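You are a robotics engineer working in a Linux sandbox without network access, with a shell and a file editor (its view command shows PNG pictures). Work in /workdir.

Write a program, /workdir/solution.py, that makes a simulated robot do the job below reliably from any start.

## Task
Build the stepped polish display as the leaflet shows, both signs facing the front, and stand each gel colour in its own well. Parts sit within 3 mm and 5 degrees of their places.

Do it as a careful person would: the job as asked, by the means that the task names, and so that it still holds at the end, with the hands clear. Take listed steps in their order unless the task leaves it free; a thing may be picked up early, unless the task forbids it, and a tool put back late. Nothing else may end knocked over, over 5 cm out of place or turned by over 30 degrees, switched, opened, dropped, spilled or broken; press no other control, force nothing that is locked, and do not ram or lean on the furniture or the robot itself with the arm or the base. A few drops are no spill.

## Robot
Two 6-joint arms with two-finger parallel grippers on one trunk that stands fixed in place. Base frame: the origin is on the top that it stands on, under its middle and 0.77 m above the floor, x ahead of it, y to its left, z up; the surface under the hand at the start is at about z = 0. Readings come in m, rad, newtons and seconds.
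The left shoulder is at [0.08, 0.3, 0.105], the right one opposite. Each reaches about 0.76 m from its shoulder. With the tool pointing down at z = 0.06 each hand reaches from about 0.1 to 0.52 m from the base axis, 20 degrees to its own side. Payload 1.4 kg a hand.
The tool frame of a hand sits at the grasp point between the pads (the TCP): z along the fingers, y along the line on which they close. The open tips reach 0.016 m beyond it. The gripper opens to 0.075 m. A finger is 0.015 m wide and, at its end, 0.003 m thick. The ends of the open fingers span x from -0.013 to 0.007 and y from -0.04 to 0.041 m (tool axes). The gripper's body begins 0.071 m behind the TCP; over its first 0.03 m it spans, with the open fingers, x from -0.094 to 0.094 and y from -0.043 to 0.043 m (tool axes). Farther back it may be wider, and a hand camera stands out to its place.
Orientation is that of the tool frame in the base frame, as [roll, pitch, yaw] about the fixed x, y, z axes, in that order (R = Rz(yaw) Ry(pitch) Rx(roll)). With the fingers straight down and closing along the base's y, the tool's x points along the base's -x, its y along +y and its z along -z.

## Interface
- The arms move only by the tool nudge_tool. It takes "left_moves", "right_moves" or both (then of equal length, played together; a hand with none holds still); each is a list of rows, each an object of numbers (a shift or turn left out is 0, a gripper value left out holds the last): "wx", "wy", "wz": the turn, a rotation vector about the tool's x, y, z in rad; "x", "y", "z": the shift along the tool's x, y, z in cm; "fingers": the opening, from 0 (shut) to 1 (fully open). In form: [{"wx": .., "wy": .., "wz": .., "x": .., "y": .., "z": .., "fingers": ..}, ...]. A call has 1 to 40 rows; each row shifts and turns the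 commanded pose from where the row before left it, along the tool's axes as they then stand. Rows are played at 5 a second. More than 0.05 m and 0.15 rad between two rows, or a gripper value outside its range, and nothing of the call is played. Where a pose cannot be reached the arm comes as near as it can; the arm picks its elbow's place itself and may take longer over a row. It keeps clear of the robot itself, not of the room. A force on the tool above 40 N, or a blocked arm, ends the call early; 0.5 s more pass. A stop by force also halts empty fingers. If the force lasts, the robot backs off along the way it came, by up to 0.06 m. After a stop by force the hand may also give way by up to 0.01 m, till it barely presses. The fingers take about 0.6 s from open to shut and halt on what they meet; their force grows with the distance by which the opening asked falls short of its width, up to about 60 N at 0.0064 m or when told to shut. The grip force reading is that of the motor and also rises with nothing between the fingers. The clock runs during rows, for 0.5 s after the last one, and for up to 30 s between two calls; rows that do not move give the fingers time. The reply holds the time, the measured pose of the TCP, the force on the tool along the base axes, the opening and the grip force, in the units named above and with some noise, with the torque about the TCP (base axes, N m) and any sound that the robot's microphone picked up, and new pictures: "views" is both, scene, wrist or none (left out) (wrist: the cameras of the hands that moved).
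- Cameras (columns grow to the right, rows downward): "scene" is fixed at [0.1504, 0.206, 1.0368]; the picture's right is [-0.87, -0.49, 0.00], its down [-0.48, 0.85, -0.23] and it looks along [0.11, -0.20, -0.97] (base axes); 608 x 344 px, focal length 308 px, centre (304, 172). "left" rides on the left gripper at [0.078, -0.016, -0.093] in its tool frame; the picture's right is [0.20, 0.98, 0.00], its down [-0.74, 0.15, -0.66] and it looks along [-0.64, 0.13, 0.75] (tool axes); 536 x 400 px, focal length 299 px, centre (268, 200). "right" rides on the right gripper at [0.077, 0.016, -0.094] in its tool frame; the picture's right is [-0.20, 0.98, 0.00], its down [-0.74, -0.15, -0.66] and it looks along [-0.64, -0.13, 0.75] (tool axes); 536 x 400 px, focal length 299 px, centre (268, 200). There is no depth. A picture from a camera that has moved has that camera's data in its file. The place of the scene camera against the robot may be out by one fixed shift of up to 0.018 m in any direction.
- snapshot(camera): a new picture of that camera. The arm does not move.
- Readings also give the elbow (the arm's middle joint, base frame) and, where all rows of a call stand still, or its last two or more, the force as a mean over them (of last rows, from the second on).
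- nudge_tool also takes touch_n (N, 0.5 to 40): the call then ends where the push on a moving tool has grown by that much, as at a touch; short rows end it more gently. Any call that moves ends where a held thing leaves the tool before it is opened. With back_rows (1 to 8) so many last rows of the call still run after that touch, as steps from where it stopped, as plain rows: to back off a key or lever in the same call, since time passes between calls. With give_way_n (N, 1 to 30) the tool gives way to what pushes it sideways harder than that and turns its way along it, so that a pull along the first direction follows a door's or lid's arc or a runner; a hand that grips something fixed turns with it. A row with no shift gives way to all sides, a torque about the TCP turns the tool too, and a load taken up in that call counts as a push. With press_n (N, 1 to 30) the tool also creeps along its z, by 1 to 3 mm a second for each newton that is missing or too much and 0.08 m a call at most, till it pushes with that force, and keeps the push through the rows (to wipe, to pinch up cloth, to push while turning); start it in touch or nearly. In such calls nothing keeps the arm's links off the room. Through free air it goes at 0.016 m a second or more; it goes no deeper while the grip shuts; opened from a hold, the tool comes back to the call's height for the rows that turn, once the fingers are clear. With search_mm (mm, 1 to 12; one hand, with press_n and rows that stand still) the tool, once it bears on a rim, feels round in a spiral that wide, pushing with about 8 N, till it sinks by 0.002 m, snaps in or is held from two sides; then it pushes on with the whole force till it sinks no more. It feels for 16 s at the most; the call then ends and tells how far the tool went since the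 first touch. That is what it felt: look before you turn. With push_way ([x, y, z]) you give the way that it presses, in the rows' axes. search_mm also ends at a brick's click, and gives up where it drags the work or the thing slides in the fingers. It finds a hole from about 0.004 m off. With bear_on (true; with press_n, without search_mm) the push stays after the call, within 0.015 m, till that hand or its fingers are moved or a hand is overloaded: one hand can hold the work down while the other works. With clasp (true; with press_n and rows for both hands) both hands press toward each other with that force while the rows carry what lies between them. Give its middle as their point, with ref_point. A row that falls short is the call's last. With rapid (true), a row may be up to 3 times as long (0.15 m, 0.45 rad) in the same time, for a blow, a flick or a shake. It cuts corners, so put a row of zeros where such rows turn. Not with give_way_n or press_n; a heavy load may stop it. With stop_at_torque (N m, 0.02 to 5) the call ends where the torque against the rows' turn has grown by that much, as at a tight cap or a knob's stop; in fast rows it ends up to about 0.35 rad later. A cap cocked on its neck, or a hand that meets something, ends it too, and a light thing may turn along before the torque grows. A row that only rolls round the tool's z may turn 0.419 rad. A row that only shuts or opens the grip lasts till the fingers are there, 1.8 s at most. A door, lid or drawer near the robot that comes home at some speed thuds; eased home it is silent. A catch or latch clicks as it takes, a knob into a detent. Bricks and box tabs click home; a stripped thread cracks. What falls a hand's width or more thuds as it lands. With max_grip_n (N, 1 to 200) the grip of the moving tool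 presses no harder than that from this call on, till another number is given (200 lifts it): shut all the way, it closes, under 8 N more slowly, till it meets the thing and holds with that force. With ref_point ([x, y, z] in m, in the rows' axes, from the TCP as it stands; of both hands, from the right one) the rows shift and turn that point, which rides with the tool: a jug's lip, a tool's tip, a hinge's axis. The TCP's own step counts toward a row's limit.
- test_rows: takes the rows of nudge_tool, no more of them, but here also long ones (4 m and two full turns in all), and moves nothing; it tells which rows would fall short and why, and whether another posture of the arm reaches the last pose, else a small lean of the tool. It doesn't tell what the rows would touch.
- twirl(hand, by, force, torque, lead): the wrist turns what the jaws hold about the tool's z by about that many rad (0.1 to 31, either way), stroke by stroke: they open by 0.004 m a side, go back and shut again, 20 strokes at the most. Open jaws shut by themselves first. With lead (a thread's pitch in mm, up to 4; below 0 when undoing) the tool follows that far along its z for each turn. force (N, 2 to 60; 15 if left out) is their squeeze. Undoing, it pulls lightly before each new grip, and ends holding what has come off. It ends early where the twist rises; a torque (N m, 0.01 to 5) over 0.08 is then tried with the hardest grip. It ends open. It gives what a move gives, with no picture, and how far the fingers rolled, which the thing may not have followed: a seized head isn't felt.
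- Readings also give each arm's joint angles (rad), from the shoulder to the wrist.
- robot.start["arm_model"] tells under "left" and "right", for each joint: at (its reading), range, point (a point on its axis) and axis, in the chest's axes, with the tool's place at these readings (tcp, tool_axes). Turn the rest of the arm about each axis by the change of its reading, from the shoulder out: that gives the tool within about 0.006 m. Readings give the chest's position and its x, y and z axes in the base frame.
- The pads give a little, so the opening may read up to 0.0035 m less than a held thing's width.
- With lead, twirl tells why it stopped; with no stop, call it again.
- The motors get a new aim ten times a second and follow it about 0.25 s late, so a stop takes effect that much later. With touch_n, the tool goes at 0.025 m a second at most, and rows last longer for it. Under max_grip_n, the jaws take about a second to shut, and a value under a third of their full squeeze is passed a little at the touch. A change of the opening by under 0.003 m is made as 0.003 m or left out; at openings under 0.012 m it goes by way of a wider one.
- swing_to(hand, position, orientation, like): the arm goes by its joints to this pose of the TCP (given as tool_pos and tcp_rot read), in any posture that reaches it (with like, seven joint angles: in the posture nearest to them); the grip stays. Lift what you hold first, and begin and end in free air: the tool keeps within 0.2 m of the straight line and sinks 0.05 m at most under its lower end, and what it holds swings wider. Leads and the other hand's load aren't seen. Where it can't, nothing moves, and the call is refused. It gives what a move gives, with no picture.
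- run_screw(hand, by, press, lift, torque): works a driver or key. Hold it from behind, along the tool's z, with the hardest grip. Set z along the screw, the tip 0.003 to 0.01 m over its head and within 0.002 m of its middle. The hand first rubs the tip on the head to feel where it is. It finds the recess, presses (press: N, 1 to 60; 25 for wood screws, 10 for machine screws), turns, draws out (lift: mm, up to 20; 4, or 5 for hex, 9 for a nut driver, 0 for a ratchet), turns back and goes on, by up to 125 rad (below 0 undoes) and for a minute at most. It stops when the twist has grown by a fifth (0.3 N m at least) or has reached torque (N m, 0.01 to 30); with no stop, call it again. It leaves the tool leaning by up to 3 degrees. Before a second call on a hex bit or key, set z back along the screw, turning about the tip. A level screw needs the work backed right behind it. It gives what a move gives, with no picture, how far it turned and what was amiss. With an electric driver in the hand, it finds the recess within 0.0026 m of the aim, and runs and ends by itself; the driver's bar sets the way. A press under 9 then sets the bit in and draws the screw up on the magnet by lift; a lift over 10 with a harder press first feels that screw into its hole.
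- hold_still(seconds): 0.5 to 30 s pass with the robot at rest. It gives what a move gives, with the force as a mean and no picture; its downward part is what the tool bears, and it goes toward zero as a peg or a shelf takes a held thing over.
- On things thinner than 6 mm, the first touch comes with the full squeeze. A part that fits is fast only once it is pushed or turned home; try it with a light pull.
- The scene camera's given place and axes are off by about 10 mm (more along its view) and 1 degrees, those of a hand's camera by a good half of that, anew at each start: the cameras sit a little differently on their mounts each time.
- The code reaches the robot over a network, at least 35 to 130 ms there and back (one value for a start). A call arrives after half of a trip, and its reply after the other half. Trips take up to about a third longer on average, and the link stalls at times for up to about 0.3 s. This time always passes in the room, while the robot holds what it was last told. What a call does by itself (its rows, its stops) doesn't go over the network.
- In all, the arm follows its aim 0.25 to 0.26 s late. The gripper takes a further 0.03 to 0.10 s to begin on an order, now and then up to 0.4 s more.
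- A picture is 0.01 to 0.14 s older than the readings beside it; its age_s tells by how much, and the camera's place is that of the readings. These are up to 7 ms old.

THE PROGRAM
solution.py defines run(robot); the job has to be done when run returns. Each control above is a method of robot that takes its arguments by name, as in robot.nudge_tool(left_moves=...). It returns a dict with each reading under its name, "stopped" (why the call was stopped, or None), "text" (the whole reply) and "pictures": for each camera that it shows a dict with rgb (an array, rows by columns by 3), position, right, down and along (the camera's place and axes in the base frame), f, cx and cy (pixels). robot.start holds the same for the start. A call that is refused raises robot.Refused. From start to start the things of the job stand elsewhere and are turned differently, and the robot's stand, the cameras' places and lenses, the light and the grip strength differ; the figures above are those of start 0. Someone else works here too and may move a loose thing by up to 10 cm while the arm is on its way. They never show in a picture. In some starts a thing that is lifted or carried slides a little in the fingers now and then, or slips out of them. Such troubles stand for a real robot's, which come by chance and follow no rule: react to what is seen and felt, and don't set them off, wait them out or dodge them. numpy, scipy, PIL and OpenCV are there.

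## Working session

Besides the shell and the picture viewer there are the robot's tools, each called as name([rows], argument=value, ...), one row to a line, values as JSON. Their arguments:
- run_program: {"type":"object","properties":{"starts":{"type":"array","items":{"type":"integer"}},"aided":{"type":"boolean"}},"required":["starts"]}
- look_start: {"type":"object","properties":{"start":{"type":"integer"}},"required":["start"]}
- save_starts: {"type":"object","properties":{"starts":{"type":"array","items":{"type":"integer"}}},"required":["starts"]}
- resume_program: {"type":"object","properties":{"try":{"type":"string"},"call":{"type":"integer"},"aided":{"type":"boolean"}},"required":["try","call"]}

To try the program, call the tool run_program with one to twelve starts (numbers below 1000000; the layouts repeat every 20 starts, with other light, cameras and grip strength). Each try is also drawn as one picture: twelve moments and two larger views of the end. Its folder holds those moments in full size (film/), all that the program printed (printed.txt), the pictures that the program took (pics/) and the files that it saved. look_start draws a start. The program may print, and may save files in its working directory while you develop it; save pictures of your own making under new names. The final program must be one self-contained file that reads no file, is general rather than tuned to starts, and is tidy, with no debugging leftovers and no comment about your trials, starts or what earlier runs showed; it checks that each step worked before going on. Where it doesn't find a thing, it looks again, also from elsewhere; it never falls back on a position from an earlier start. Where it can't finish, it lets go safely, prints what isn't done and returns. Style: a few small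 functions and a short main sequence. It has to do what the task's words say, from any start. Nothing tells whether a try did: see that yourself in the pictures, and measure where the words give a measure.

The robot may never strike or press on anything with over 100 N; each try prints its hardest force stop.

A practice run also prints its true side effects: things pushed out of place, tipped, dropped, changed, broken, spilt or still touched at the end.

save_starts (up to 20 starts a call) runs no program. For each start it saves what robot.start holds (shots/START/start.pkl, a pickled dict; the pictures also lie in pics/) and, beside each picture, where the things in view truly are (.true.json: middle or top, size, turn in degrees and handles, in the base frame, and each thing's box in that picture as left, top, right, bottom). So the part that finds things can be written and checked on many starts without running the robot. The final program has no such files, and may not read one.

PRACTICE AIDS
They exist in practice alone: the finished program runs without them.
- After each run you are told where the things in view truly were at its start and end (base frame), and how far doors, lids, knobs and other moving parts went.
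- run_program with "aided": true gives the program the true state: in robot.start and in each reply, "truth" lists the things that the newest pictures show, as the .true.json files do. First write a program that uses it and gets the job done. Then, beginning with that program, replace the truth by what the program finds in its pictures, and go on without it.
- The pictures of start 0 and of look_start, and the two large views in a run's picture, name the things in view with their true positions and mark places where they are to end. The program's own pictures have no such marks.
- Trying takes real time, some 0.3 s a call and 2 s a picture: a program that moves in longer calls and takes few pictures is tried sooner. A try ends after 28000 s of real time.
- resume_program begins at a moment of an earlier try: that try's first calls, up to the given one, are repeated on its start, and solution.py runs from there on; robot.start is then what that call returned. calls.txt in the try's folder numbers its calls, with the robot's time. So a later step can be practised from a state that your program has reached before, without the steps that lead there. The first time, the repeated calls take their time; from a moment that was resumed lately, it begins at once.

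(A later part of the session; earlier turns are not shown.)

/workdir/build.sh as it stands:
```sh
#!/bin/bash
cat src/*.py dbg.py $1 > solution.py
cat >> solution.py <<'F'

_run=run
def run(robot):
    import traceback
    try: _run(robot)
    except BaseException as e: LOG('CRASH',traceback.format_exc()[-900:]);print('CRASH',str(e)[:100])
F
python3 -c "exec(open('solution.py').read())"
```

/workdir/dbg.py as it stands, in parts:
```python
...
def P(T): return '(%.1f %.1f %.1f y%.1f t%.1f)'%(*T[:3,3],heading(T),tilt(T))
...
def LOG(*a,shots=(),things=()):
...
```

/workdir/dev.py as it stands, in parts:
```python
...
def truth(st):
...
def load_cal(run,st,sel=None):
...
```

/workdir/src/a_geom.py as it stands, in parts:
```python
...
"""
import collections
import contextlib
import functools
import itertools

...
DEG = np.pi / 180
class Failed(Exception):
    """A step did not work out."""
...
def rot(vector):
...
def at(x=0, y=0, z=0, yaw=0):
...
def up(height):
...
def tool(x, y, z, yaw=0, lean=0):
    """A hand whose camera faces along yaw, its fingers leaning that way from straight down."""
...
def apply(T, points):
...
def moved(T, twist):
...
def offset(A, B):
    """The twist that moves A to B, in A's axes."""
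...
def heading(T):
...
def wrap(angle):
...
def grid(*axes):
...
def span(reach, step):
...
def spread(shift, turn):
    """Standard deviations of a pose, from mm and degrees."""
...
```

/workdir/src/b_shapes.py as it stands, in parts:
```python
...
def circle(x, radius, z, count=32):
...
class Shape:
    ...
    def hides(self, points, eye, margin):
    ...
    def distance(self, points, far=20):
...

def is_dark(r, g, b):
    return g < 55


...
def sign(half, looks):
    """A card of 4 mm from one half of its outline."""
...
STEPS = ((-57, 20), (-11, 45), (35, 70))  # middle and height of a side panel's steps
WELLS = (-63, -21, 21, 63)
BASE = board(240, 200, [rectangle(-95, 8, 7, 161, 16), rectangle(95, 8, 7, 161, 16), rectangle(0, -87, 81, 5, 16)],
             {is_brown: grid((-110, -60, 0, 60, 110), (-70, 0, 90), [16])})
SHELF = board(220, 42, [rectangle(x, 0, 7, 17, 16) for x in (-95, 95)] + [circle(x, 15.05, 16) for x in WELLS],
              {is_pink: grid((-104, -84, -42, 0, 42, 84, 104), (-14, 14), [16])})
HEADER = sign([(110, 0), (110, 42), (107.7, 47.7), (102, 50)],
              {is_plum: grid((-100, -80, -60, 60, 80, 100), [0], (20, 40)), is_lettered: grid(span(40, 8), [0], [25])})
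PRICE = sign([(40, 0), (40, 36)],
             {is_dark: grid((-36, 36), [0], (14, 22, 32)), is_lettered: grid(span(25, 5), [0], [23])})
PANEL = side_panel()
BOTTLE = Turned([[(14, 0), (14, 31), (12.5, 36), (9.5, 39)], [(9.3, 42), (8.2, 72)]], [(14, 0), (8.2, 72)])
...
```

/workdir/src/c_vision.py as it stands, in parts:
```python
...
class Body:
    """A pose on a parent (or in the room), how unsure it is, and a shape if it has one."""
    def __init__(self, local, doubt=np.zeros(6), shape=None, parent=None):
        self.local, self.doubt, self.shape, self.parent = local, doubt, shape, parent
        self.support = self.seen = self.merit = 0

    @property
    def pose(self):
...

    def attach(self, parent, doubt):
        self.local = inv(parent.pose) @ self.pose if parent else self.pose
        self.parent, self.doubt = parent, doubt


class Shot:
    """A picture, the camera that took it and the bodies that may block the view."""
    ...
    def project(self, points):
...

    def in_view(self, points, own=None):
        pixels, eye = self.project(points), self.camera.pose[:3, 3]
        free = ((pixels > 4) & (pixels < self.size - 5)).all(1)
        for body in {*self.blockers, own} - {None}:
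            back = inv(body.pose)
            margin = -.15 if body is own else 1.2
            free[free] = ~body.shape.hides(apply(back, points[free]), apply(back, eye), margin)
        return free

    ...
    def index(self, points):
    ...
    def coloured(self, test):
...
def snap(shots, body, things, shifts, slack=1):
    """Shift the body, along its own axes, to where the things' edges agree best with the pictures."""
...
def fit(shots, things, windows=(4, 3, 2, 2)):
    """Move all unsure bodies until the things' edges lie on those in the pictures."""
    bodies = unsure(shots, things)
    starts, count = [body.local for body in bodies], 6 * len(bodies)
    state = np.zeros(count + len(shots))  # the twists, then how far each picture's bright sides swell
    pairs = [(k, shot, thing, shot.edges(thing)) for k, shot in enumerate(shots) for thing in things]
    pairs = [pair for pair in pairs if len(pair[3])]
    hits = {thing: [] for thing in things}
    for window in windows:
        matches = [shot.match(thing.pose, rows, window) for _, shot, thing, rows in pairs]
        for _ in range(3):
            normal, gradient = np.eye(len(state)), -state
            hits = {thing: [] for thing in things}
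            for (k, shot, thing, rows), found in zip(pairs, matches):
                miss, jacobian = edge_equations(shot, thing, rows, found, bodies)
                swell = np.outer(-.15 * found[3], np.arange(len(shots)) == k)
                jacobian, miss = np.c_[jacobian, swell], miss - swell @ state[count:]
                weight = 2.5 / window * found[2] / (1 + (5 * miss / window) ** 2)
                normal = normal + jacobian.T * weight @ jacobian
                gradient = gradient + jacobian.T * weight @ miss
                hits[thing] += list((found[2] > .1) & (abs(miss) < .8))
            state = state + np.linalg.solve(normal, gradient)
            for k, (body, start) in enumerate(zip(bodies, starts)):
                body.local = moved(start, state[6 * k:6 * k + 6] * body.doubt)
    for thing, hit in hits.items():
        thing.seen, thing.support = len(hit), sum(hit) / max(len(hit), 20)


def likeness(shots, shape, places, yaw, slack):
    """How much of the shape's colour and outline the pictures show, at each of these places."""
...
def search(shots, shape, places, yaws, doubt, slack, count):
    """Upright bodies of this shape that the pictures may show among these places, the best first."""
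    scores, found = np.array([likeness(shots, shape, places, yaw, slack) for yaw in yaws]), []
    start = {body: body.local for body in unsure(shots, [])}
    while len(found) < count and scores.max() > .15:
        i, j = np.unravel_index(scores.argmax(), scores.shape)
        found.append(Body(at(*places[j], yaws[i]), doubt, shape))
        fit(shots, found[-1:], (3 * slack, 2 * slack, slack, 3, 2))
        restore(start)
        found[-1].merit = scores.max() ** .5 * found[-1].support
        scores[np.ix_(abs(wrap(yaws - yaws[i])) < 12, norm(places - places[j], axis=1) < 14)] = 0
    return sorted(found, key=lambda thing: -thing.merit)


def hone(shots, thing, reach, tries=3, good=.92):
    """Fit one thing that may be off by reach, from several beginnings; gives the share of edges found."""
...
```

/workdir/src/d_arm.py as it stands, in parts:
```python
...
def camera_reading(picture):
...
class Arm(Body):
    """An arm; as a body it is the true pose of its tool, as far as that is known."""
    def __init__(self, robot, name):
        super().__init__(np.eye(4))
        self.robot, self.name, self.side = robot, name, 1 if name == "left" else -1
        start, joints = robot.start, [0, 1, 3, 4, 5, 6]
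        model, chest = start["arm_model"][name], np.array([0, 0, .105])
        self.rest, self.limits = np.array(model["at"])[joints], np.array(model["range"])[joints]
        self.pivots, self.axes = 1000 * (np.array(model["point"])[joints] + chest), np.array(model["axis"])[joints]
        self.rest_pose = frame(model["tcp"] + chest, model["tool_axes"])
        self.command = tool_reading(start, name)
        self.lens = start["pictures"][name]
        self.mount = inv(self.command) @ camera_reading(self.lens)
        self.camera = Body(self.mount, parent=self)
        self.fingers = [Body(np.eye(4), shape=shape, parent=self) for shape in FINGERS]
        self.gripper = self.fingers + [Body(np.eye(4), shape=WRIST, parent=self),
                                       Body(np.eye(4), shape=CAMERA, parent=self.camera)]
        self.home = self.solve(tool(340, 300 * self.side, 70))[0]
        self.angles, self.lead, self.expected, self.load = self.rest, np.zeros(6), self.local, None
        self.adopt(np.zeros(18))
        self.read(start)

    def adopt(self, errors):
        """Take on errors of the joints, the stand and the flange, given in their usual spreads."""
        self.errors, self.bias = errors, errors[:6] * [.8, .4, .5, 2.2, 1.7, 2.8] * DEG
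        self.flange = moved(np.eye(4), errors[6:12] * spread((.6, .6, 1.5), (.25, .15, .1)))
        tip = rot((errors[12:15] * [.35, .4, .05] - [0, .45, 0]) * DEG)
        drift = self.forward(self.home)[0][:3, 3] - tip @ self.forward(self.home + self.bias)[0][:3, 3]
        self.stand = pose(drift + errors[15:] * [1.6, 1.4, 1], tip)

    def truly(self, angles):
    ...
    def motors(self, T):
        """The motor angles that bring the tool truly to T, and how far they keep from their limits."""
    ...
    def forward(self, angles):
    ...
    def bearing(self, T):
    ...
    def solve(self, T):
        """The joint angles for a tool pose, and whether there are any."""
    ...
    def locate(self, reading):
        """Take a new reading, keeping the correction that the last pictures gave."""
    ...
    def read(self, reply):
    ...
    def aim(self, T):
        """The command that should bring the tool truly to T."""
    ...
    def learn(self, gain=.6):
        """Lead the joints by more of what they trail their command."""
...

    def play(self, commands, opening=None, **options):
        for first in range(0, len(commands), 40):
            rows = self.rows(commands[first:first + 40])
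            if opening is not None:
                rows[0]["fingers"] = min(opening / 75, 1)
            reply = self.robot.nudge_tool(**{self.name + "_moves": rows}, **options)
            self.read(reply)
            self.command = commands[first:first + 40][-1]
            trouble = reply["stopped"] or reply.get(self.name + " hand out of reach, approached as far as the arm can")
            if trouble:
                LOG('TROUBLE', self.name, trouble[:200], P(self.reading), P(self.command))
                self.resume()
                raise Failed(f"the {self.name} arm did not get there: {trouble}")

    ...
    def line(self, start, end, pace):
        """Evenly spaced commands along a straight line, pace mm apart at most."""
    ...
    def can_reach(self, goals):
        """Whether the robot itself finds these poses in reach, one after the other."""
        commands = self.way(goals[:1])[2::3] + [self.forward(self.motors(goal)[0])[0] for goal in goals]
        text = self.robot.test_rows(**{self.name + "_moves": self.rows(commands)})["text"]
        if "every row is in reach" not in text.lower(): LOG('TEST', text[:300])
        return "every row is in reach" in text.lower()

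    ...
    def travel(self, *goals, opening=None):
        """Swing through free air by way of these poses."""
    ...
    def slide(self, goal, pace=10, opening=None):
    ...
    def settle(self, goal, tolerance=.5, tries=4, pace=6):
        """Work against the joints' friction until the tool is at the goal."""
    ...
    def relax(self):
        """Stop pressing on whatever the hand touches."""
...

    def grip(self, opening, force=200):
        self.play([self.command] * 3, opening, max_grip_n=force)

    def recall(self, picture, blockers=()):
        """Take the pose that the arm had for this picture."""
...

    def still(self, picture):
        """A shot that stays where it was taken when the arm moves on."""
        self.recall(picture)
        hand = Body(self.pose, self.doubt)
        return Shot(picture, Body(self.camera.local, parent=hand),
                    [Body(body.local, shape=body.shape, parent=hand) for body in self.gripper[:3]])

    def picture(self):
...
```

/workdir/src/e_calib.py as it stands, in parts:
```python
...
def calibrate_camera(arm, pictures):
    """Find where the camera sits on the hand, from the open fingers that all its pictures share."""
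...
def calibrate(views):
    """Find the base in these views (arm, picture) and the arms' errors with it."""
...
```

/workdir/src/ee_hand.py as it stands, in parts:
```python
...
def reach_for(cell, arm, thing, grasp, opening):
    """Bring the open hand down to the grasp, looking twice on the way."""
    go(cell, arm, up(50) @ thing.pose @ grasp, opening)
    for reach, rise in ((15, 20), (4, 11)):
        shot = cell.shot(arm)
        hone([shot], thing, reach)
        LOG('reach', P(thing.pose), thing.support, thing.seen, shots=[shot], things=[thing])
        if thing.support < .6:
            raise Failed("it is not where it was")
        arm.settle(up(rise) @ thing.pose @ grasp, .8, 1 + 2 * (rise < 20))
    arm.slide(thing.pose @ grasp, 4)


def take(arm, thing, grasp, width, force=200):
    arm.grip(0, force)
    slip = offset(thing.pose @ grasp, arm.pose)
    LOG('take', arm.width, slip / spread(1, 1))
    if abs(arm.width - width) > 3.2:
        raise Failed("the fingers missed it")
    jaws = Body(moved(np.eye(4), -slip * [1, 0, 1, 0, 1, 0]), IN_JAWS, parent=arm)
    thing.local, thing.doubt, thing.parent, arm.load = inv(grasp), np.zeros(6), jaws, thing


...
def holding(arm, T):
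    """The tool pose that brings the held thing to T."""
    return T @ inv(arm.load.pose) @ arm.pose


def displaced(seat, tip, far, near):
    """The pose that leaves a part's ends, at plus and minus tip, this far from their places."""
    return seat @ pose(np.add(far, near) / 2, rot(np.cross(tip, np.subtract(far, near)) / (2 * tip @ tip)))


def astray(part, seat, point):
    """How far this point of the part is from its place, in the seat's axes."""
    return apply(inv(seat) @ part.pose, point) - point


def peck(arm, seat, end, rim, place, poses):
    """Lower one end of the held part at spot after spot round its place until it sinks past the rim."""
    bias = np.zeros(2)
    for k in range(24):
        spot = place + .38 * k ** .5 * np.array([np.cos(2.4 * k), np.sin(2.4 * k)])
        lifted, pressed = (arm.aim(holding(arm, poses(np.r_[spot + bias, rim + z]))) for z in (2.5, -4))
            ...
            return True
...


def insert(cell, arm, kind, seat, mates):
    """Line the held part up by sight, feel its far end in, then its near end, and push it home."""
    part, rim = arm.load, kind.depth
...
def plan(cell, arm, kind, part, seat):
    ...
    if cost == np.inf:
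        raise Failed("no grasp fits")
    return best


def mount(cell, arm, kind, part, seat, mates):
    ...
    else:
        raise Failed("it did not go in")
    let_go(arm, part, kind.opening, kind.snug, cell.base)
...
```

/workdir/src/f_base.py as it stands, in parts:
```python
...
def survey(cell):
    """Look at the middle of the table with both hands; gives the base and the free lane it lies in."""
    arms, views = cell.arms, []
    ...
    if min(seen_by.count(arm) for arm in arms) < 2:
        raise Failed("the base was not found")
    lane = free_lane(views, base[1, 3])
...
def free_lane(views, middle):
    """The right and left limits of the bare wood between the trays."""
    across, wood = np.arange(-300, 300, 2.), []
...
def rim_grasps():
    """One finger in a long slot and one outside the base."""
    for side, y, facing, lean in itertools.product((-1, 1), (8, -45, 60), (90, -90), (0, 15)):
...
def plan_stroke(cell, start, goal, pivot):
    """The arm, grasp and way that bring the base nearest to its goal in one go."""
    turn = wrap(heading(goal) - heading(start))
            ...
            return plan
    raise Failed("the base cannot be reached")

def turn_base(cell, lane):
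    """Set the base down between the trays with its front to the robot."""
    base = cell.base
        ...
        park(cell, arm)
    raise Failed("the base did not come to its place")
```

```bash
cd /workdir && cp -r src src_v1 && python3 - <<'E'
s=open('src/b_shapes.py').read()
s=s.replace('''def is_dark(r, g, b):
    return g < 55
''','''def is_black(r, g, b):
    return (g < 55) & (r < 1.5 * g + 6)
''').replace('{is_dark:','{is_black:')
s=s.replace("WELLS = (-63, -21, 21, 63)\n",'''WELLS = (-63, -21, 21, 63)
COLOURS = dict(white=(215, 210, 205), grey=(88, 88, 90), brown=(90, 46, 24), black=(32, 25, 20),
               green=(37, 95, 28), teal=(40, 165, 168), blue=(40, 52, 146), purple=(80, 27, 105),
               pink=(192, 108, 136), red=(180, 30, 33), orange=(184, 80, 14), yellow=(210, 188, 35))
''')
open('src/b_shapes.py','w').write(s)
s=open('src/c_vision.py').read()
s=s.replace('''        self.support = self.seen = self.merit = 0
''','''        self.support = self.seen = self.merit = 0
        self.home = self.colour = None  # its place on the parent once it is seated, and the colour of a gel
''')
s=s.replace('''    def attach(self, parent, doubt):
        self.local = inv(parent.pose) @ self.pose if parent else self.pose
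        self.parent, self.doubt = parent, doubt
''','''    def attach(self, parent, doubt, home=None):
        self.local = inv(parent.pose) @ self.pose if parent else self.pose
        self.parent, self.doubt, self.home = parent, doubt, home
''')
s=s.replace('''    starts, count = [body.local for body in bodies], 6 * len(bodies)
    state = np.zeros(count + len(shots))  # the twists, then how far each picture's bright sides swell
''','''    starts, count = [body.local if body.home is None else body.home for body in bodies], 6 * len(bodies)
    twists = [offset(start, body.local) / np.where(body.doubt, body.doubt, 1) for start, body in zip(starts, bodies)]
    state = np.r_[np.ravel(twists), np.zeros(len(shots))]  # the last tell how far each picture's bright sides swell
''')
s=s.replace("    def in_view(self, points, own=None):\n        pixels, eye = self.project(points), self.camera.pose[:3, 3]\n        free = ((pixels > 4) & (pixels < self.size - 5)).all(1)\n        for body in {*self.blockers, own} - {None}:",
"    def in_view(self, points, own=None):\n        pixels, eye = self.project(points), self.camera.pose[:3, 3]\n        free = ((pixels > 4) & (pixels < self.size - 5)).all(1)\n        for body in {*self.blockers, own} - {None}:")
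s+='''

def face_pixels(shots, thing, spots, others, test=None):
    """For each shot, what it shows at these spots of the thing where nothing stands before them."""
    points = apply(thing.pose, spots)
    for shot in shots:
        seeing = Shot.__new__(Shot)
        seeing.__dict__.update(shot.__dict__, blockers=[b for b in shot.blockers + others if b is not thing])
        yield (shot.coloured(test) if test else shot.image)[shot.index(points[seeing.in_view(points)])]
''' if False else ''
open('src/c_vision.py','w').write(s)
s=open('src/d_arm.py').read()
s=s.replace("self.home = self.solve(tool(340, 300 * self.side, 70))[0]","self.middle = self.solve(tool(340, 300 * self.side, 70))[0]")
s=s.replace("drift = self.forward(self.home)[0][:3, 3] - tip @ self.forward(self.home + self.bias)[0][:3, 3]","drift = self.forward(self.middle)[0][:3, 3] - tip @ self.forward(self.middle + self.bias)[0][:3, 3]")
s=s.replace("        if \"every row is in reach\" not in text.lower(): LOG('TEST', text[:300])\n","        LOG('TEST', text[:300]) if \"every row is in reach\" not in text.lower() else 0\n")
s=s.replace("        self.lens = start[\"pictures\"][name]\n        self.mount = inv(self.command) @ camera_reading(self.lens)\n","        self.mount = inv(self.command) @ camera_reading(start[\"pictures\"][name])\n")
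s=s.replace('''    def still(self, picture):
        """A shot that stays where it was taken when the arm moves on."""
        self.recall(picture)
        hand = Body(self.pose, self.doubt)
        return Shot(picture, Body(self.camera.local, parent=hand),
                    [Body(body.local, shape=body.shape, parent=hand) for body in self.gripper[:3]])
''','''    def still(self, picture):
        """A shot that stays where it was taken when the arm moves on."""
        self.recall(picture)
        hand = Body(self.pose, self.doubt)
        return Shot(picture, Body(self.camera.local, parent=hand),
                    [Body(body.local, shape=body.shape, parent=hand) for body in self.gripper[:3]])
''')
open('src/d_arm.py','w').write(s)
E
rm src/ee_hand.py src/f_base.py
cat > src/f_way.py <<'E'


# ---------------------------------------------------------------- finding a way

class Cell:
    """The arms and all that is known of the things on the table."""

    def __init__(self, robot):
        self.left, self.right = self.arms = Arm(robot, "left"), Arm(robot, "right")
        self.base, self.loose, self.built = None, [], {}

    @property
    def things(self):
        return [thing for thing in [self.base, *self.built.values(), *self.loose] if thing]

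    def other(self, arm):
        return self.right if arm is self.left else self.left

    def without(self, *bodies):
        return [thing for thing in self.things if thing not in bodies]

    def shot(self, arm):
        return arm.shot(self.things + self.other(arm).gripper)


def clearances(cloud, poses, things):
    """How near these points of a hand come to the table and the things at each pose, up to 20 mm."""
    placed = [(inv(thing.pose), thing.shape, apply(thing.pose, thing.shape.corners)) for thing in things]
    boxes = np.reshape([(corners.min(0) - 20, corners.max(0) + 20) for _, _, corners in placed], (-1, 2, 3))
    for T in poses:
        points = apply(T, cloud)
        near = ((boxes[:, 0] < points.max(0)) & (boxes[:, 1] > points.min(0))).all(1)
        yield min([20, points[:, 2].min()] + [shape.distance(apply(back, points))
                                              for back, shape, _ in itertools.compress(placed, near)])


def rate(arm, poses, opening, obstacles):
    """How awkward these poses are for the arm: infinite if out of reach or too near to something."""
    slack = min(arm.motors(T)[1] for T in poses)
    room = min(clearances(arm.cloud(opening), poses, obstacles)) if slack > .04 else 0
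    return -min(slack / .2, 1) - 2 * min(room / 10, 1) if room > 1.5 else np.inf


def choose(options):
    """The plan of the cheapest option (cost, arm, poses, plan) that the robot finds in reach."""
    for cost, arm, poses, plan in sorted(options, key=lambda option: option[0])[:12]:
        if cost < np.inf and arm.can_reach(poses):
            LOG('chose', arm.name, cost, P(poses[-1]))
            return plan


def raised(arm, T, rise, back):
    """The pose higher and nearer to the arm's foot, leaning as much more as its reach needs."""
    T = pose(up(rise)[:3, 3] + back * (arm.pivots[0] - T[:3, 3]) * [1, 1, 0]) @ T
    for lean in (0, 10, 20, 30):
        leaning = moved(T, [0, 0, 0, 0, -lean * DEG, 0])
        if arm.motors(leaning)[1] > .04:
            break
    return leaning


def go(cell, arm, goal, opening=None):
    """Swing to the goal by the shortest of several ways that keeps the hand and its load clear."""
    cloud = arm.cloud(max(arm.width, opening or 0))
    if arm.load:
        cloud = np.vstack([cloud, apply(inv(arm.pose) @ arm.load.pose, arm.load.shape.cloud)])
    obstacles, ends = cell.without(arm.load), (arm.expected, goal)
    rooms, best, way = list(clearances(cloud, ends, obstacles)), -7, None
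    detours = [(0, 0), (30, 0), (60, 0), (100, 0), (30, .25), (70, .25), (120, .25), (150, 0), (60, .45), (150, .4)]
    for pair in sorted(itertools.product(detours, repeat=2), key=lambda pair: np.sum(np.multiply(pair, [1, 300]))):
        stops = [raised(arm, T, *detour) for T, detour in zip(ends, pair) if detour[0]] + [goal]
        solved = [arm.motors(T) for T in stops]
        if min(slack for _, slack in solved) <= 0:
            continue
        angles, margin = [arm.angles] + [q for q, _ in solved], np.inf
        poses = [arm.truly(q) for a, b in zip(angles, angles[1:])
                 for q in np.linspace(a, b, int(50 * abs(b - a).max()) + 2)]
        for T, room in zip(poses, clearances(cloud, poses, obstacles)):
            wanted = min(15, *[r - 1 + .15 * norm((T - end)[:3, 3]) for r, end in zip(rooms, ends)])
            margin = min(margin, room - wanted if room > min(3, min(rooms) - 1) else -np.inf)
            if margin <= best:
                break
        if margin > best:
            best, way = margin, stops
        if best >= 0:
            break
    LOG('go', arm.name, P(ends[0]), P(goal), best, np.round(rooms)) if best < 0 else 0
    if way is None:
        raise Failed(f"no free way for the {arm.name} hand")
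    arm.travel(*way, opening=opening)


def mirrored(arm, x, y, z, yaw, lean):
    """A pose of the left hand, or its mirror image for the right one."""
    return tool(x, arm.side * y, z, -arm.side * yaw, lean)


def park(cell, arm):
    place = mirrored(arm, 230, 300, 200, 10, 22)
    if norm(offset(arm.pose, place) / spread(25, 8)) > 1:
        go(cell, arm, place)
E
cat > src/g_find.py <<'E'


# ---------------------------------------------------------------- the kinds of parts, and finding them

@dataclasses.dataclass
class Kind:
    shape: Shape
    count: int
    floor: float  # height of its foot while it is loose
    yaws: np.ndarray  # turns to search for
    turns: tuple  # turns that leave it as it was
    grasps: list  # poses of the hand on it, each with a cost
    width: float  # of the closed hand
    opening: float
    depth: float  # how far it goes into its seat
    half: float  # from its middle to the ends that are felt in
    loose: np.ndarray  # doubt of its pose while loose
    snug: np.ndarray  # and once seated
    slope: float = 7  # how much higher the near end is held
    inset: float = 0  # how far the far end keeps from the end of its slot
    shy: float = 0  # how far it keeps to the front on its way down


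LYING = spread((8, 8, 0), (0, 0, 2.5))
PANELS = Kind(PANEL, 2, floor=4, yaws=np.arange(0, 360, 5.), turns=(0,), grasps=[(tool(0, -11, 48, 90, 30), 0)],
              width=5.5, opening=22, depth=10, half=80, slope=8, inset=3,
              loose=spread((8, 8, .3), (.1, 3, 2.5)), snug=spread(.2, (.1, 1, .15)))
SHELVES = Kind(SHELF, 3, floor=12, yaws=np.arange(0, 180, 4.), turns=(0, 180),
               grasps=[(tool(x, 0, 19, 0, lean), .01 * (abs(x) + lean)) for x in (0, 21, -21) for lean in (0, 12, 24)],
               width=41.5, opening=54, depth=16, half=95, shy=8,
               loose=LYING, snug=spread((.8, .3, .2), (.3, .1, .15)))
HEADERS = Kind(HEADER, 1, floor=4, yaws=np.arange(0, 180, 3.), turns=(0,),
               grasps=[(tool(0, 0, 46, yaw, lean), .02 * lean) for yaw in (0, 180) for lean in (15, 25, 35)],
               width=3.5, opening=20, depth=20, half=95,
               loose=spread((8, 8, .3), (3, .1, 2.5)), snug=spread((3, .3, .2), (1.5, .1, .15)))
PRICES = Kind(PRICE, 1, floor=4, yaws=np.arange(0, 180, 6.), turns=(0,),
              grasps=[(tool(0, 0, 36, yaw, lean), .01 * lean) for yaw in (0, 180) for lean in (0, 12, 24)],
              width=3.5, opening=14, depth=10, half=40, slope=6, inset=3,
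              loose=spread((8, 8, .3), (3, .1, 2.5)), snug=spread(.3, (3, .3, .4)))
BOTTLES = Kind(BOTTLE, 12, floor=4, yaws=np.zeros(1), turns=range(0, 360, 15),
               grasps=[(tool(0, 0, 60, 0, lean), .02 * lean) for lean in (28, 35)],
               width=16.5, opening=34, depth=12, half=14, slope=0, shy=4,
               loose=spread((6, 6, .5), 0), snug=spread(.6, (.5, .5, 0)))
SIDE_VIEWS = ((260, 170, 230, 26, -105), (260, 210, 230, 26, -70), (260, 370, 230, 26, -105),
              (200, 450, 230, 26, 105), (270, 330, 230, 26, 80), (230, 300, 215, 18, 0))


def showing(shot, thing, spots):
    """The pixels of those spots of the thing that nothing else hides."""
    points = apply(thing.pose, spots)
    return shot.index(points[shot.in_view(points, skip=thing)])


def lettering(shots, sign):
    """How much lettering the pictures show on the sign's front, less that on its back."""
    total = 0
    for shot in shots:
        eye = apply(inv(sign.pose), shot.camera.pose[:3, 3])
        letters = shot.coloured(is_lettered)[showing(shot, sign, sign.shape.looks[is_lettered])]
        total -= (letters - .2).sum() * eye[1] / norm(eye)
    return total


def colour_misses(shots, bottle, names):
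    """How unlike each of the named colours the bottle looks."""
    spots = grid((-3, 3), (-3, 3), (20, 28, 50, 58, 66))
    pixels = np.vstack([shot.image[showing(shot, bottle, spots)] for shot in shots])
    seen = np.median(pixels, 0) if len(pixels) else np.full(3, 128)
    return [norm(np.log((seen + 15) / np.add(COLOURS[name], 15))) ** 2 for name in names]


def touching(a, b):
    return b.shape.distance(apply(inv(b.pose) @ a.pose, a.shape.cloud)) < -.5


def identify(cell, shots, side):
    """Add the loose things that these shots show on one side of the table."""
    known, hands = cell.things, [shot.blockers for shot in shots]
    for kind in (PANELS, SHELVES, BOTTLES, HEADERS, PRICES):
        wanted = kind.count - sum(thing.shape is kind.shape for thing in cell.things)
        step = 4 if kind is BOTTLES else 6
        places = grid(np.arange(130, 520, step), side * np.arange(60, 660, step), [kind.floor])
        for thing in search(shots, kind.shape, places, kind.yaws, kind.loose, 3, wanted and wanted + 5):
            rivals = [other for other in cell.things if other.shape is kind.shape]
            if (thing.merit > .42 and len(rivals) < kind.count
                    and not any(touching(thing, other) or touching(other, thing) for other in cell.things)
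                    and all(norm((other.pose - thing.pose)[:3, 3]) > 25 for other in rivals)):
                cell.loose.append(thing)
        for shot, hand in zip(shots, hands):
            shot.blockers = hand + cell.things
    new = cell.without(*known)
    for thing in new:
        if is_lettered in thing.shape.looks and lettering(shots, thing) < 0:
            thing.local = thing.local @ at(yaw=180)
    bottles = [thing for thing in new if thing.shape is BOTTLE]
    names = [name for name in COLOURS if all(thing.colour != name for thing in known)]
    misses = np.reshape([colour_misses(shots, bottle, names) for bottle in bottles], (len(bottles), len(names)))
    for i, j in zip(*linear_sum_assignment(misses)):
        bottles[i].colour = names[j]
    LOG('found', *['\n   %s %s %.2f' % (NAME(t), P(t.pose), t.merit) for t in new], shots=shots[:3], things=new)


def take_stock(cell, arm, shift=0):
    """Look over this arm's side of the table from several places, and note afresh what is there."""
    park(cell, cell.other(arm))
    shots = []
    for x, y, z, lean, roll in SIDE_VIEWS:
        place = at(x - abs(shift) / 2, arm.side * (y + shift), z)
        view = tool(*place[:3, 3], arm.bearing(place), lean) @ at(yaw=arm.side * roll)
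        if rate(arm, [view], 75, cell.things) < -2:
            go(cell, arm, view, 75)
            shots.append(arm.still(arm.picture()))
    cell.loose = [thing for thing in cell.loose if thing.pose[1, 3] * arm.side < 0]
    identify(cell, shots, arm.side)


def find(cell, kind, colour):
    """The loose parts of this kind; looks again and from elsewhere if none is known."""
    for shift, arm in itertools.product((0, -45, 45), cell.arms[::-1]):
        parts = [thing for thing in cell.loose if thing.shape is kind.shape and thing.colour == colour]
        if parts:
            return parts
        take_stock(cell, arm, shift)
    raise Failed("it was not found")
E
cat > src/h_hand.py <<'E'


# ---------------------------------------------------------------- taking and placing

IN_JAWS = spread((2, .12, 2), (.15, 2, .15))


def reach_for(cell, arm, thing, grasp, opening):
    """Bring the open hand down to the grasp, looking twice on the way."""
    go(cell, arm, up(50) @ thing.pose @ grasp, opening)
    for reach, rise in ((15, 20), (4, 11)):
        shot = cell.shot(arm)
        hone([shot], thing, reach)
        LOG('reach', P(thing.pose), thing.support, thing.seen, shots=[shot], things=[thing])
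        if thing.support < .6:
            raise Failed("it is not where it was")
        arm.settle(up(rise) @ thing.pose @ grasp, .8, 1 + 2 * (rise < 20))
    arm.slide(thing.pose @ grasp, 4)


def take(arm, thing, grasp, width):
    arm.grip(0)
    slip = offset(thing.pose @ grasp, arm.pose)
    LOG('take', arm.width, slip / spread(1, 1))
    if abs(arm.width - width) > 3.2:
        raise Failed("the fingers missed it")
    jaws = Body(moved(np.eye(4), -slip * [1, 0, 1, 0, 1, 0]), IN_JAWS, parent=arm)
    thing.local, thing.doubt, thing.parent, thing.home, arm.load = inv(grasp), np.zeros(6), jaws, None, thing


def let_go(arm, opening, doubt):
    arm.relax()
    arm.load.attach(None, doubt)
    arm.load = None
    arm.grip(opening)


def holding(arm, T):
    """The tool pose that brings the held thing to T."""
    return T @ inv(arm.load.pose) @ arm.pose


def displaced(seat, tip, far, near):
    """The pose that leaves a part's ends, at plus and minus tip, this far from their places."""
    return seat @ pose(np.add(far, near) / 2, rot(np.cross(tip, np.subtract(far, near)) / (2 * tip @ tip)))


def astray(part, seat, point):
    """How far this point of the part is from its place, in the seat's axes."""
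    return apply(inv(seat) @ part.pose, point) - point


def peck(arm, seat, end, rim, place, poses):
    """Lower one end of the held part at spot after spot round its place until it sinks past the rim."""
    bias = np.zeros(2)
    for k in range(20):
        spot = place + .42 * k ** .5 * np.array([np.cos(2.4 * k), np.sin(2.4 * k)])
        lifted, pressed = (arm.aim(holding(arm, poses(np.r_[spot + bias, rim + z]))) for z in (2.5, -4))
        arm.play(arm.line(arm.command, lifted, 4) + [lifted] + arm.line(lifted, pressed, 2.3))
        miss = astray(arm.load, seat, end)
        LOG('    peck', miss - np.r_[place, rim], arm.force)
        if not -1.3 < miss[2] - rim < 3:
            return miss[2] < rim
        bias = np.clip(bias + .5 * (spot - miss[:2]), -2, 2)
    return False


def push_home(arm, seat, tip):
    """Press the held part down where it stands, harder and with more of a wiggle until it is home."""
    for extra, wiggle in ((2, 0), (4, 0), (6, 1.5), (8, 2.5)):
        ends = [astray(arm.load, seat, end) * [1, 1, 0] - [0, 0, extra] for end in (tip, -tip)]
        goal = arm.aim(holding(arm, displaced(seat, tip, *ends)))
        round_it = [pose(point) @ goal for point in circle(0, wiggle, 0, 8) if wiggle]
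        arm.play(arm.line(arm.command, goal, 3) + round_it + [goal])
        LOG('  push', astray(arm.load, seat, tip), astray(arm.load, seat, -tip), arm.force)
        if max(astray(arm.load, seat, end)[2] for end in (tip, -tip)) < 1.2:
            return True
    return False


def insert(cell, arm, kind, seat):
    """Line the held part up by sight, feel its far end in, then its near end, and push it home."""
    part, rim, mates = arm.load, kind.depth, [cell.base, *cell.built.values()]
    facing = (inv(part.pose) @ arm.pose)[:3, 0] * [-1, -1, 0]
    facing = facing / norm(facing)
    tip, inset, slope = kind.half * facing, -kind.inset * facing[:2], np.array([0, 0, kind.slope])
    front = -(inv(seat()) @ cell.base.pose)[:2, 1] * kind.shy
    for height, shyness in ((7, .3), (3, .05)):
        shot = cell.shot(arm)
        if height == 7:
            hone([shot], part, 8)
            align(shot, cell.base, mates)
        fit([shot], mates + [part])
        LOG('align', offset(seat(), part.pose) / spread(1, 1), [round(t.support, 2) for t in mates + [part]], shots=[shot], things=mates + [part])
        hover = np.r_[inset + shyness * front, rim + height]
        arm.settle(holding(arm, displaced(seat(), tip, hover, hover + slope)), .6, 2)
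    if not peck(arm, seat(), tip, rim, inset, lambda far: displaced(seat(), tip, far, far + slope)):
        return False
    far = np.r_[astray(part, seat(), tip)[:2] - 1.3 * inset, max(rim - 6, 0)]
    if kind.slope and not peck(arm, seat(), -tip, rim, -.3 * inset,
                               lambda near: displaced(seat(), tip, far + facing * (facing @ (near - far)), near)):
        return False
    return push_home(arm, seat(), tip)


def align(shot, base, mates):
    """Shift the display to where this shot shows it."""
    snap([shot], base, mates, grid(span(8, 1), span(8, 1), [0]), 2)


def approaches(arm, kind, T, grasp, rise, obstacles):
    """An option for each way round in which the hand can come down on a part at T."""
    for turn in kind.turns:
        poses = [up(z) @ T @ at(yaw=turn) @ grasp for z in (rise, rise / 2, 0)]
        twist = abs(wrap(heading(poses[0]) + 180 - arm.bearing(poses[0])))
        yield rate(arm, poses, kind.opening, obstacles) + (twist / 120) ** 2, arm, poses, at(yaw=turn)


def fetch(cell, kind, parts, seat):
    """Pick up the handiest of these parts with a grasp that also suits its seat; gives the arm."""
    for arm in sorted(cell.arms, key=lambda arm: -arm.side * parts[0].pose[1, 3]):
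        options = []
        for grasp, cost in kind.grasps:
            cost += min(option[0] for option in approaches(arm, kind, seat, grasp, kind.depth + 20, cell.without(*parts)))
            options += [(cost + own, arm, poses, (part, grasp, turn)) for part in parts if cost < np.inf
                        for own, _, poses, turn in approaches(arm, kind, part.pose, grasp, 50, cell.without(part))]
        plan = choose(options)
        if plan:
            break
    else:
        raise Failed("no grasp fits")
    part, grasp, turn = plan
    part.local = part.local @ turn
    park(cell, cell.other(arm))
    reach_for(cell, arm, part, grasp, kind.opening)
    take(arm, part, grasp, kind.width)
    arm.slide(up(16) @ arm.pose, 4)
    arm.slide(up(24) @ arm.pose)
    shot = cell.shot(arm)
    hone([shot], part, 8)
    LOG('held', part.support, part.seen, offset(np.eye(4), part.parent.local) / spread(1, 1), shots=[shot], things=[part])
    return arm


def place(cell, arm, name, kind, home, seat):
    """Put the held part in its seat, let go, and see that it stays there."""
    part = arm.load
    turn = choose(approaches(arm, kind, seat(), inv(part.pose) @ arm.pose, kind.depth + 20, cell.without(part)))
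    if turn is None:
        raise Failed("its place is out of reach")
    above = pose(cell.base.pose[:3, :3] @ [0, -kind.shy, kind.depth + 20])
    go(cell, arm, holding(arm, above @ seat() @ turn))
    for _ in range(3):
        if insert(cell, arm, kind, lambda: seat() @ turn):
            break
        arm.slide(up(kind.depth + 10 - astray(part, seat(), np.zeros(3))[2]) @ arm.pose, 4)
        arm.slide(holding(arm, above @ seat() @ turn), 4)
    else:
        raise Failed("it did not go in")
    let_go(arm, kind.opening, kind.loose)
    part.local = seat()
    part.attach(cell.base, kind.snug, home)
    cell.loose.remove(part)
    cell.built[name] = part
    arm.slide(up(kind.depth + 20) @ arm.pose, 8)
    shot, mates = cell.shot(arm), [cell.base, *cell.built.values()]
    fit([shot], mates)
    LOG('free', offset(home, part.local) / spread(1, 1), [round(t.support, 2) for t in mates], shots=[shot], things=mates)
E
cat > src/i_base.py <<'E'


# ---------------------------------------------------------------- the base

SURVEY = ((205, 125, 165, 48, 12), (190, 140, 125, 45, 26), (220, 70, 130, 5, 5),
          (171, 45, 150, 81, 19), (290, 125, 125, 105, 0), (270, 70, 150, 155, -32))


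def survey(cell):
    """Look at the middle of the table with both hands; gives the base and the free lane it lies in."""
    arms, views = cell.arms, []
    for arm in arms:
        park(cell, arm)
    for arm in arms:
        for view in SURVEY:
            arm.travel(mirrored(arm, *view))
            views.append((arm, arm.picture()))
        park(cell, arm)
        calibrate_camera(arm, [picture for owner, picture in views if owner is arm])
    resting = [arm.reading for arm in arms]
    base, seen_by = calibrate(views)
    if min(seen_by.count(arm) for arm in arms) < 2:
        raise Failed("the base was not found")
    lane = free_lane(views, base[1, 3])
    for arm, reading in zip(arms, resting):
        arm.locate(reading)
        arm.doubt = spread(1.5, .35)
    return Body(base, LYING, BASE), lane


def free_lane(views, middle):
    """The right and left limits of the bare wood between the trays."""
    across, wood = np.arange(-300, 300, 2.), []
    points = grid(across, np.arange(220, 400, 6), [4])[:, [1, 0, 2]]
    for arm, picture in views:
        shot = arm.recall(picture)
        r, g, b = shot.image[shot.index(points)].T
        wood.append(np.where(shot.in_view(points), np.where((r > 1.15 * b) & (g > b), 1, -1), 0))
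    taken = across[(np.sum(wood, 0).reshape(len(across), -1) < 0).mean(1) > .3]
    return max([-300, *taken[taken < middle - 80]]), min([300, *taken[taken > middle + 80]])


def rim_grasps():
    """One finger in a long slot and one outside the base."""
    for side, y, facing, lean in itertools.product((-1, 1), (8, -45, 60), (90, -90), (0, 15)):
        yield tool(side * 109.25, y, 25, facing, lean), .02 * lean + .004 * abs(y - 8)


def plan_stroke(cell, start, goal, pivot):
    """The arm, grasp and way that bring the base nearest to its goal in one go."""
    turn = wrap(heading(goal) - heading(start))
    turns = [turn + 90 * k for k in sorted(range(-4, 5), key=lambda k: abs(wrap(90 * k))) if abs(turn + 90 * k) < 215]
    for turn in turns:
        way, options = [start, up(55) @ start], []
        if abs(turn) > 12:
            way += [at(*pivot, 55, heading(start) + share * turn) for share in np.linspace(0, 1, 7)]
        way += [at(*goal[:2, 3], height, heading(start) + turn) for height in (55, 0)]
        for arm, (grasp, cost) in itertools.product(cell.arms, rim_grasps()):
            poses = [T @ grasp for T in way[1:2] + way]
            options.append((cost + rate(arm, poses, 26, cell.loose), arm, poses, (arm, grasp, way)))
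        plan = choose(options)
        if plan:
            return plan
    raise Failed("the base cannot be reached")


def turn_base(cell, lane):
    """Set the base down between the trays with its front to the robot."""
    base = cell.base
    goal = at(255, np.clip(np.clip(np.mean(lane), -40, 30), lane[0] + 130, lane[1] - 130), 0, -90)
    pivot = 255, max(lane[0] + 166, np.mean(lane))
    for _ in range(5):
        if norm(offset(base.pose, goal) / spread(10, 4)) < 1:
            base.doubt = spread((2, 2, 0), (0, 0, .7))
            return
        arm, grasp, way = plan_stroke(cell, base.pose, goal, pivot)
        park(cell, cell.other(arm))
        reach_for(cell, arm, base, grasp, 25.5)
        take(arm, base, grasp, 21.5)
        for start, end in zip(way[:-2], way[1:-1]):
            count = int(norm(offset(start, end) / spread(25, 16))) + 1
            for k in range(1, count + 1):
                arm.slide(moved(start, offset(start, end) * k / count) @ grasp)
                arm.learn(1)
        arm.lead = np.zeros(6)
        arm.slide(way[-1] @ grasp, 5)
        let_go(arm, 25.5, LYING)
        base.local = at(*base.pose[:2, 3], 0, heading(base.pose))
        arm.slide(up(50) @ arm.pose, 10)
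        hone([cell.shot(arm)], base, 12)
        park(cell, arm)
    raise Failed("the base did not come to its place")
E
cat > src/j_job.py <<'E'


# ---------------------------------------------------------------- the job

ROWS = "front shelf", "middle shelf", "back shelf"


def leaflet():
    """The steps in their order: name, kind, place on the base, and the parts that carry it."""
    sides = "left side panel", "right side panel"
    for name, x in zip(sides, (-95, 95)):
        yield name, PANELS, at(x, 8, 6), ()
    for name, (y, z) in zip(ROWS, STEPS):
        yield name, SHELVES, at(0, y + 8, z + 6), sides
    yield "header sign", HEADERS, at(0, 77, 151), sides
    yield "price sign", PRICES, at(0, -87, 6), ()
    for name, (row, x) in zip(COLOURS, itertools.product((2, 1, 0), WELLS)):
        yield name, BOTTLES, at(x, STEPS[row][0] + 8, STEPS[row][1] + 22 - BOTTLES.depth), (ROWS[row],)


def seat_of(cell, kind, home, carriers):
    """A place on the base, shifted with the parts that carry it."""
    shifts = []
    for part in (cell.built[name] for name in carriers):
        point = apply(inv(part.home), home[:3, 3] + [0, 0, kind.depth])
        point[0] *= part.shape is SHELF
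        shifts.append(apply(part.local, point) - apply(part.home, point))
    return cell.base.pose @ pose(np.mean(shifts or [np.zeros(3)], 0)) @ home


def build(cell, name, kind, home, carriers):
    seat = functools.partial(seat_of, cell, kind, home, carriers)
    LOG('=====', name)
    arm = fetch(cell, kind, find(cell, kind, name if kind is BOTTLES else None), seat())
    place(cell, arm, name, kind, home, seat)


def run(robot):
    cell = Cell(robot)
    cell.base, lane = survey(cell)
    for arm in cell.arms[::-1]:
        take_stock(cell, arm)
    turn_base(cell, lane)
    for step in leaflet():
        build(cell, *step)
    for arm in cell.arms:
        park(cell, arm)
E
python3 - <<'E'
s=open('/workdir/src/c_vision.py').read()
s=s.replace("def in_view(self, points, own=None):","def in_view(self, points, own=None, skip=None):").replace("{*self.blockers, own} - {None}","{*self.blockers, own} - {None, skip}")
s=s.replace('''    scores, found = np.array([likeness(shots, shape, places, yaw, slack) for yaw in yaws]), []
''','''    scores, found = np.array([likeness(shots, shape, places, yaw, slack) for yaw in yaws if count]), []
''')
open('/workdir/src/c_vision.py','w').write(s)
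s=open('/workdir/src/d_arm.py').read()
s=s.replace('''    def grip(self, opening, force=200):
        self.play([self.command] * 3, opening, max_grip_n=force)
''','''    def grip(self, opening):
        self.play([self.command] * 3, opening)
''').replace("def play(self, commands, opening=None, **options):","def play(self, commands, opening=None):").replace("rows}, **options)","rows})")
open('/workdir/src/d_arm.py','w').write(s)
s=open('/workdir/src/a_geom.py').read()
s=s.replace("import collections\nimport contextlib\n","import contextlib\nimport dataclasses\n")
open('/workdir/src/a_geom.py','w').write(s)
E
cat >> dbg.py <<'E'
def NAME(t): return t.colour or [n for n in ('PANEL','SHELF','HEADER','PRICE','BOTTLE','BASE') if globals()[n] is t.shape][0]
E
cat >> dev.py <<'E'
def NAME(t): return t.colour or [n for n in ('PANEL','SHELF','HEADER','PRICE','BOTTLE','BASE') if globals()[n] is t.shape][0]
E
cat > f2.py <<'E'
exec(open('dev.py').read())
for st in map(int,sys.argv[1:]):
    arms,log,base=load_cal(20,st)
    cell=Cell.__new__(Cell);cell.arms=arms;cell.left,cell.right=arms;cell.base=Body(base,LYING,BASE);cell.loose=[];cell.built={}
    t=time.time()
    for arm in arms[::-1]:
        arm.doubt=spread(1.5,.35)
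        identify(cell,[arm.still(p) for p in log[arm.name][6:]],arm.side)
    T=truth(st);o=[]
    for b in cell.loose:
        n,U=min(T,key=lambda x:norm((x[1]-b.pose)[:3,3]));e=norm((U-b.pose)[:3,3])
        o.append('%s %.2f '%(NAME(b),b.merit)+('' if b.colour and (e>30 or b.colour in n) else '%s e%.0f y%.0f'%(n[:5],e,wrap(heading(U)-heading(b.pose)))))
    print(st,len(o),'%.0fs'%(time.time()-t),*o,sep='|')
E
export OMP_NUM_THREADS=1; (python3 f2.py 101 102 104 106 > v/a.txt 2>&1 & python3 f2.py 108 109 113 > v/b.txt 2>&1; wait); cat v/a.txt v/b.txt
```

```text
101|19|31s|PANEL 0.68 side  e1 y0|PANEL 0.52 side  e2 y-0|pink 0.84 |teal 0.80 |orange 0.76 |blue 0.75 |white 0.72 |purple 0.68 |grey 0.67 |brown 0.66 |yellow 0.65 |black 0.64 |red 0.63 |green 0.62 |HEADER 0.54 heade e2 y0|SHELF 0.94 bottl e0 y180|SHELF 0.85 bottl e1 y179|SHELF 0.83 bottl e1 y179|PRICE 0.67 price e0 y-0
102|19|26s|PANEL 0.72 side  e1 y-0|PANEL 0.63 side  e1 y-1|red 0.85 |blue 0.84 |yellow 0.83 |orange 0.81 |pink 0.81 |teal 0.77 |green 0.74 |brown 0.74 |purple 0.72 |grey 0.71 |white 0.68 |black 0.63 |HEADER 0.72 heade e5 y-0|SHELF 0.93 bottl e1 y180|SHELF 0.91 bottl e2 y-180|SHELF 0.88 bottl e1 y-180|PRICE 0.75 price e1 y0
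104|19|25s|PANEL 0.70 side  e2 y0|PANEL 0.69 side  e2 y0|yellow 0.87 |pink 0.82 |teal 0.81 |red 0.80 |blue 0.80 |brown 0.78 |purple 0.75 |green 0.70 |white 0.70 |grey 0.67 |orange 0.63 |black 0.59 |HEADER 0.72 heade e9 y0|SHELF 0.97 bottl e1 y-180|SHELF 0.95 bottl e1 y180|SHELF 0.88 bottl e2 y-180|PRICE 0.66 price e1 y0
106|18|25s|PANEL 0.63 side  e1 y1|PANEL 0.57 side  e2 y2|blue 0.86 |yellow 0.76 |red 0.75 |pink 0.74 |green 0.73 |purple 0.70 |orange 0.69 |teal 0.66 |grey 0.66 |brown 0.64 |white 0.60 |black 0.58 |SHELF 0.91 bottl e2 y180|SHELF 0.91 bottl e3 y-180|SHELF 0.83 bottl e2 y180|PRICE 0.52 price e3 y0
108|19|17s|PANEL 0.60 side  e1 y-0|PANEL 0.51 side  e7 y1|yellow 0.88 |brown 0.88 |red 0.86 |blue 0.82 |pink 0.82 |white 0.79 |green 0.75 |orange 0.73 |teal 0.72 |grey 0.68 |black 0.65 |purple 0.65 |HEADER 0.63 heade e7 y-0|PRICE 0.46 heade e14 y180|SHELF 0.97 bottl e2 y-180|SHELF 0.96 bottl e2 y180|SHELF 0.89 bottl e2 y-180
109|19|26s|PANEL 0.73 side  e0 y0|PANEL 0.72 side  e1 y1|red 0.87 |blue 0.83 |yellow 0.81 |teal 0.78 |brown 0.76 |pink 0.76 |white 0.73 |orange 0.72 |green 0.71 |purple 0.71 |grey 0.70 |black 0.66 |HEADER 0.75 heade e23 y0|SHELF 0.95 bottl e1 y-1|SHELF 0.94 bottl e1 y-180|SHELF 0.88 bottl e0 y180|PRICE 0.57 price e1 y-0
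113|19|22s|PANEL 0.62 side  e1 y0|PANEL 0.51 side  e1 y-1|teal 0.87 |yellow 0.85 |brown 0.81 |pink 0.80 |white 0.76 |red 0.76 |blue 0.76 |purple 0.71 |grey 0.68 |orange 0.64 |black 0.63 |green 0.63 |HEADER 0.45 heade e4 y2|SHELF 0.94 bottl e2 y-180|SHELF 0.90 bottl e2 y180|SHELF 0.88 bottl e2 y180|PRICE 0.64 price e2 y-0
```

```bash
cd /workdir && python3 - <<'E'
s=open('src/g_find.py').read()
s=s.replace('''def touching(a, b):
    return b.shape.distance(apply(inv(b.pose) @ a.pose, a.shape.cloud)) < -.5
''','''def overlaps(thing, other):
    return other.shape.distance(apply(inv(other.pose) @ thing.pose, [thing.shape.cloud.mean(0)])) < 15
''')
s=s.replace('''            rivals = [other for other in cell.things if other.shape is kind.shape]
            if (thing.merit > .42 and len(rivals) < kind.count
                    and not any(touching(thing, other) or touching(other, thing) for other in cell.things)
                    and all(norm((other.pose - thing.pose)[:3, 3]) > 25 for other in rivals)):
                cell.loose.append(thing)
''','''            if wanted and thing.merit > .42 and not any(overlaps(thing, other) for other in cell.things):
                cell.loose.append(thing)
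                wanted -= 1
''')
open('src/g_find.py','w').write(s)
s=open('src/j_job.py').read()
s=s.replace('''    LOG('=====', name)
''','''    LOG('=====', name)
    if kind is HEADERS:  # the side panels may have hidden it so far
        cell.loose = [thing for thing in cell.loose if thing.shape is not HEADER]
''')
open('src/j_job.py','w').write(s)
E
: > empty.py; export OMP_NUM_THREADS=1; python3 f2.py 108; ./build.sh empty.py
```

```text
108|19|18s|PANEL 0.60 side  e1 y-0|PANEL 0.51 side  e7 y1|yellow 0.88 |brown 0.88 |red 0.86 |blue 0.82 |pink 0.82 |white 0.79 |green 0.75 |orange 0.73 |teal 0.72 |grey 0.68 |black 0.65 |purple 0.65 |HEADER 0.63 heade e7 y-0|SHELF 0.97 bottl e2 y-180|SHELF 0.96 bottl e2 y180|SHELF 0.89 bottl e2 y-180|PRICE 0.62 price e1 y0
```

run_program(starts=[10])

```text
start 10: the program ran to its end; ended at 255 s after 166 calls; force stops 0; side effects: none; picture: runs/021_start10/film.png
truly, at the start (base frame, m): display base middle [0.293, 0.039, 0.008], turned -80.0 degrees; header sign middle [0.282, -0.462, 0.029], turned 179.0 degrees; price sign middle [0.381, 0.318, 0.022], turned -89.0 degrees; bottle shelf middle [0.176, 0.319, 0.02], turned -88.0 degrees; bottle shelf middle [0.249, 0.317, 0.02], turned -90.0 degrees; bottle shelf middle [0.322, 0.314, 0.02], turned -89.0 degrees; side panel middle [0.291, -0.412, 0.087], turned -91.0 degrees; side panel middle [0.292, -0.362, 0.087], turned -91.0 degrees; pink gel polish middle [0.313, -0.225, 0.04], turned 7.0 degrees; red gel polish middle [0.188, -0.272, 0.04], turned -90.0 degrees; orange gel polish middle [0.356, -0.167, 0.04], turned -173.0 degrees; yellow gel polish middle [0.246, -0.214, 0.04], turned -90.0 degrees; green gel polish middle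 [0.362, -0.272, 0.04], turned -90.0 degrees; teal gel polish middle [0.188, -0.156, 0.04], turned -90.0 degrees; blue gel polish middle [0.24, -0.259, 0.04], turned 104.0 degrees; purple gel polish middle [0.362, -0.214, 0.04], turned -90.0 degrees
truly, at the end (base frame, m): display base middle [0.255, 0.032, 0.008], turned -90.0 degrees; header sign middle [0.282, -0.462, 0.029], turned 179.0 degrees; price sign middle [0.381, 0.318, 0.022], turned -89.0 degrees; bottle shelf middle [0.176, 0.319, 0.02], turned -88.0 degrees; bottle shelf middle [0.249, 0.317, 0.02], turned -90.0 degrees; bottle shelf middle [0.322, 0.314, 0.02], turned -89.0 degrees; side panel middle [0.263, -0.063, 0.089], turned -90.0 degrees; side panel middle [0.264, 0.127, 0.089], turned -90.0 degrees; pink gel polish middle [0.313, -0.225, 0.04], turned 7.0 degrees; red gel polish middle [0.188, -0.272, 0.04], turned -90.0 degrees; orange gel polish middle [0.356, -0.167, 0.04], turned -173.0 degrees; yellow gel polish middle [0.246, -0.214, 0.04], turned -90.0 degrees; green gel polish middle [0.362, -0.272, 0.04], turned -90.0 degrees; teal gel polish middle [0.188, -0.156, 0.04], turned -90.0 degrees; blue gel polish middle [0.24, -0.259, 0.04], turned 104.0 degrees; purple gel polish middle [0.362, -0.214, 0.04], turned -90.0 degrees
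CRASH the left arm did not get there: row 3 (row 3: the arm would meet the robot's body; short by 0.005 m
```

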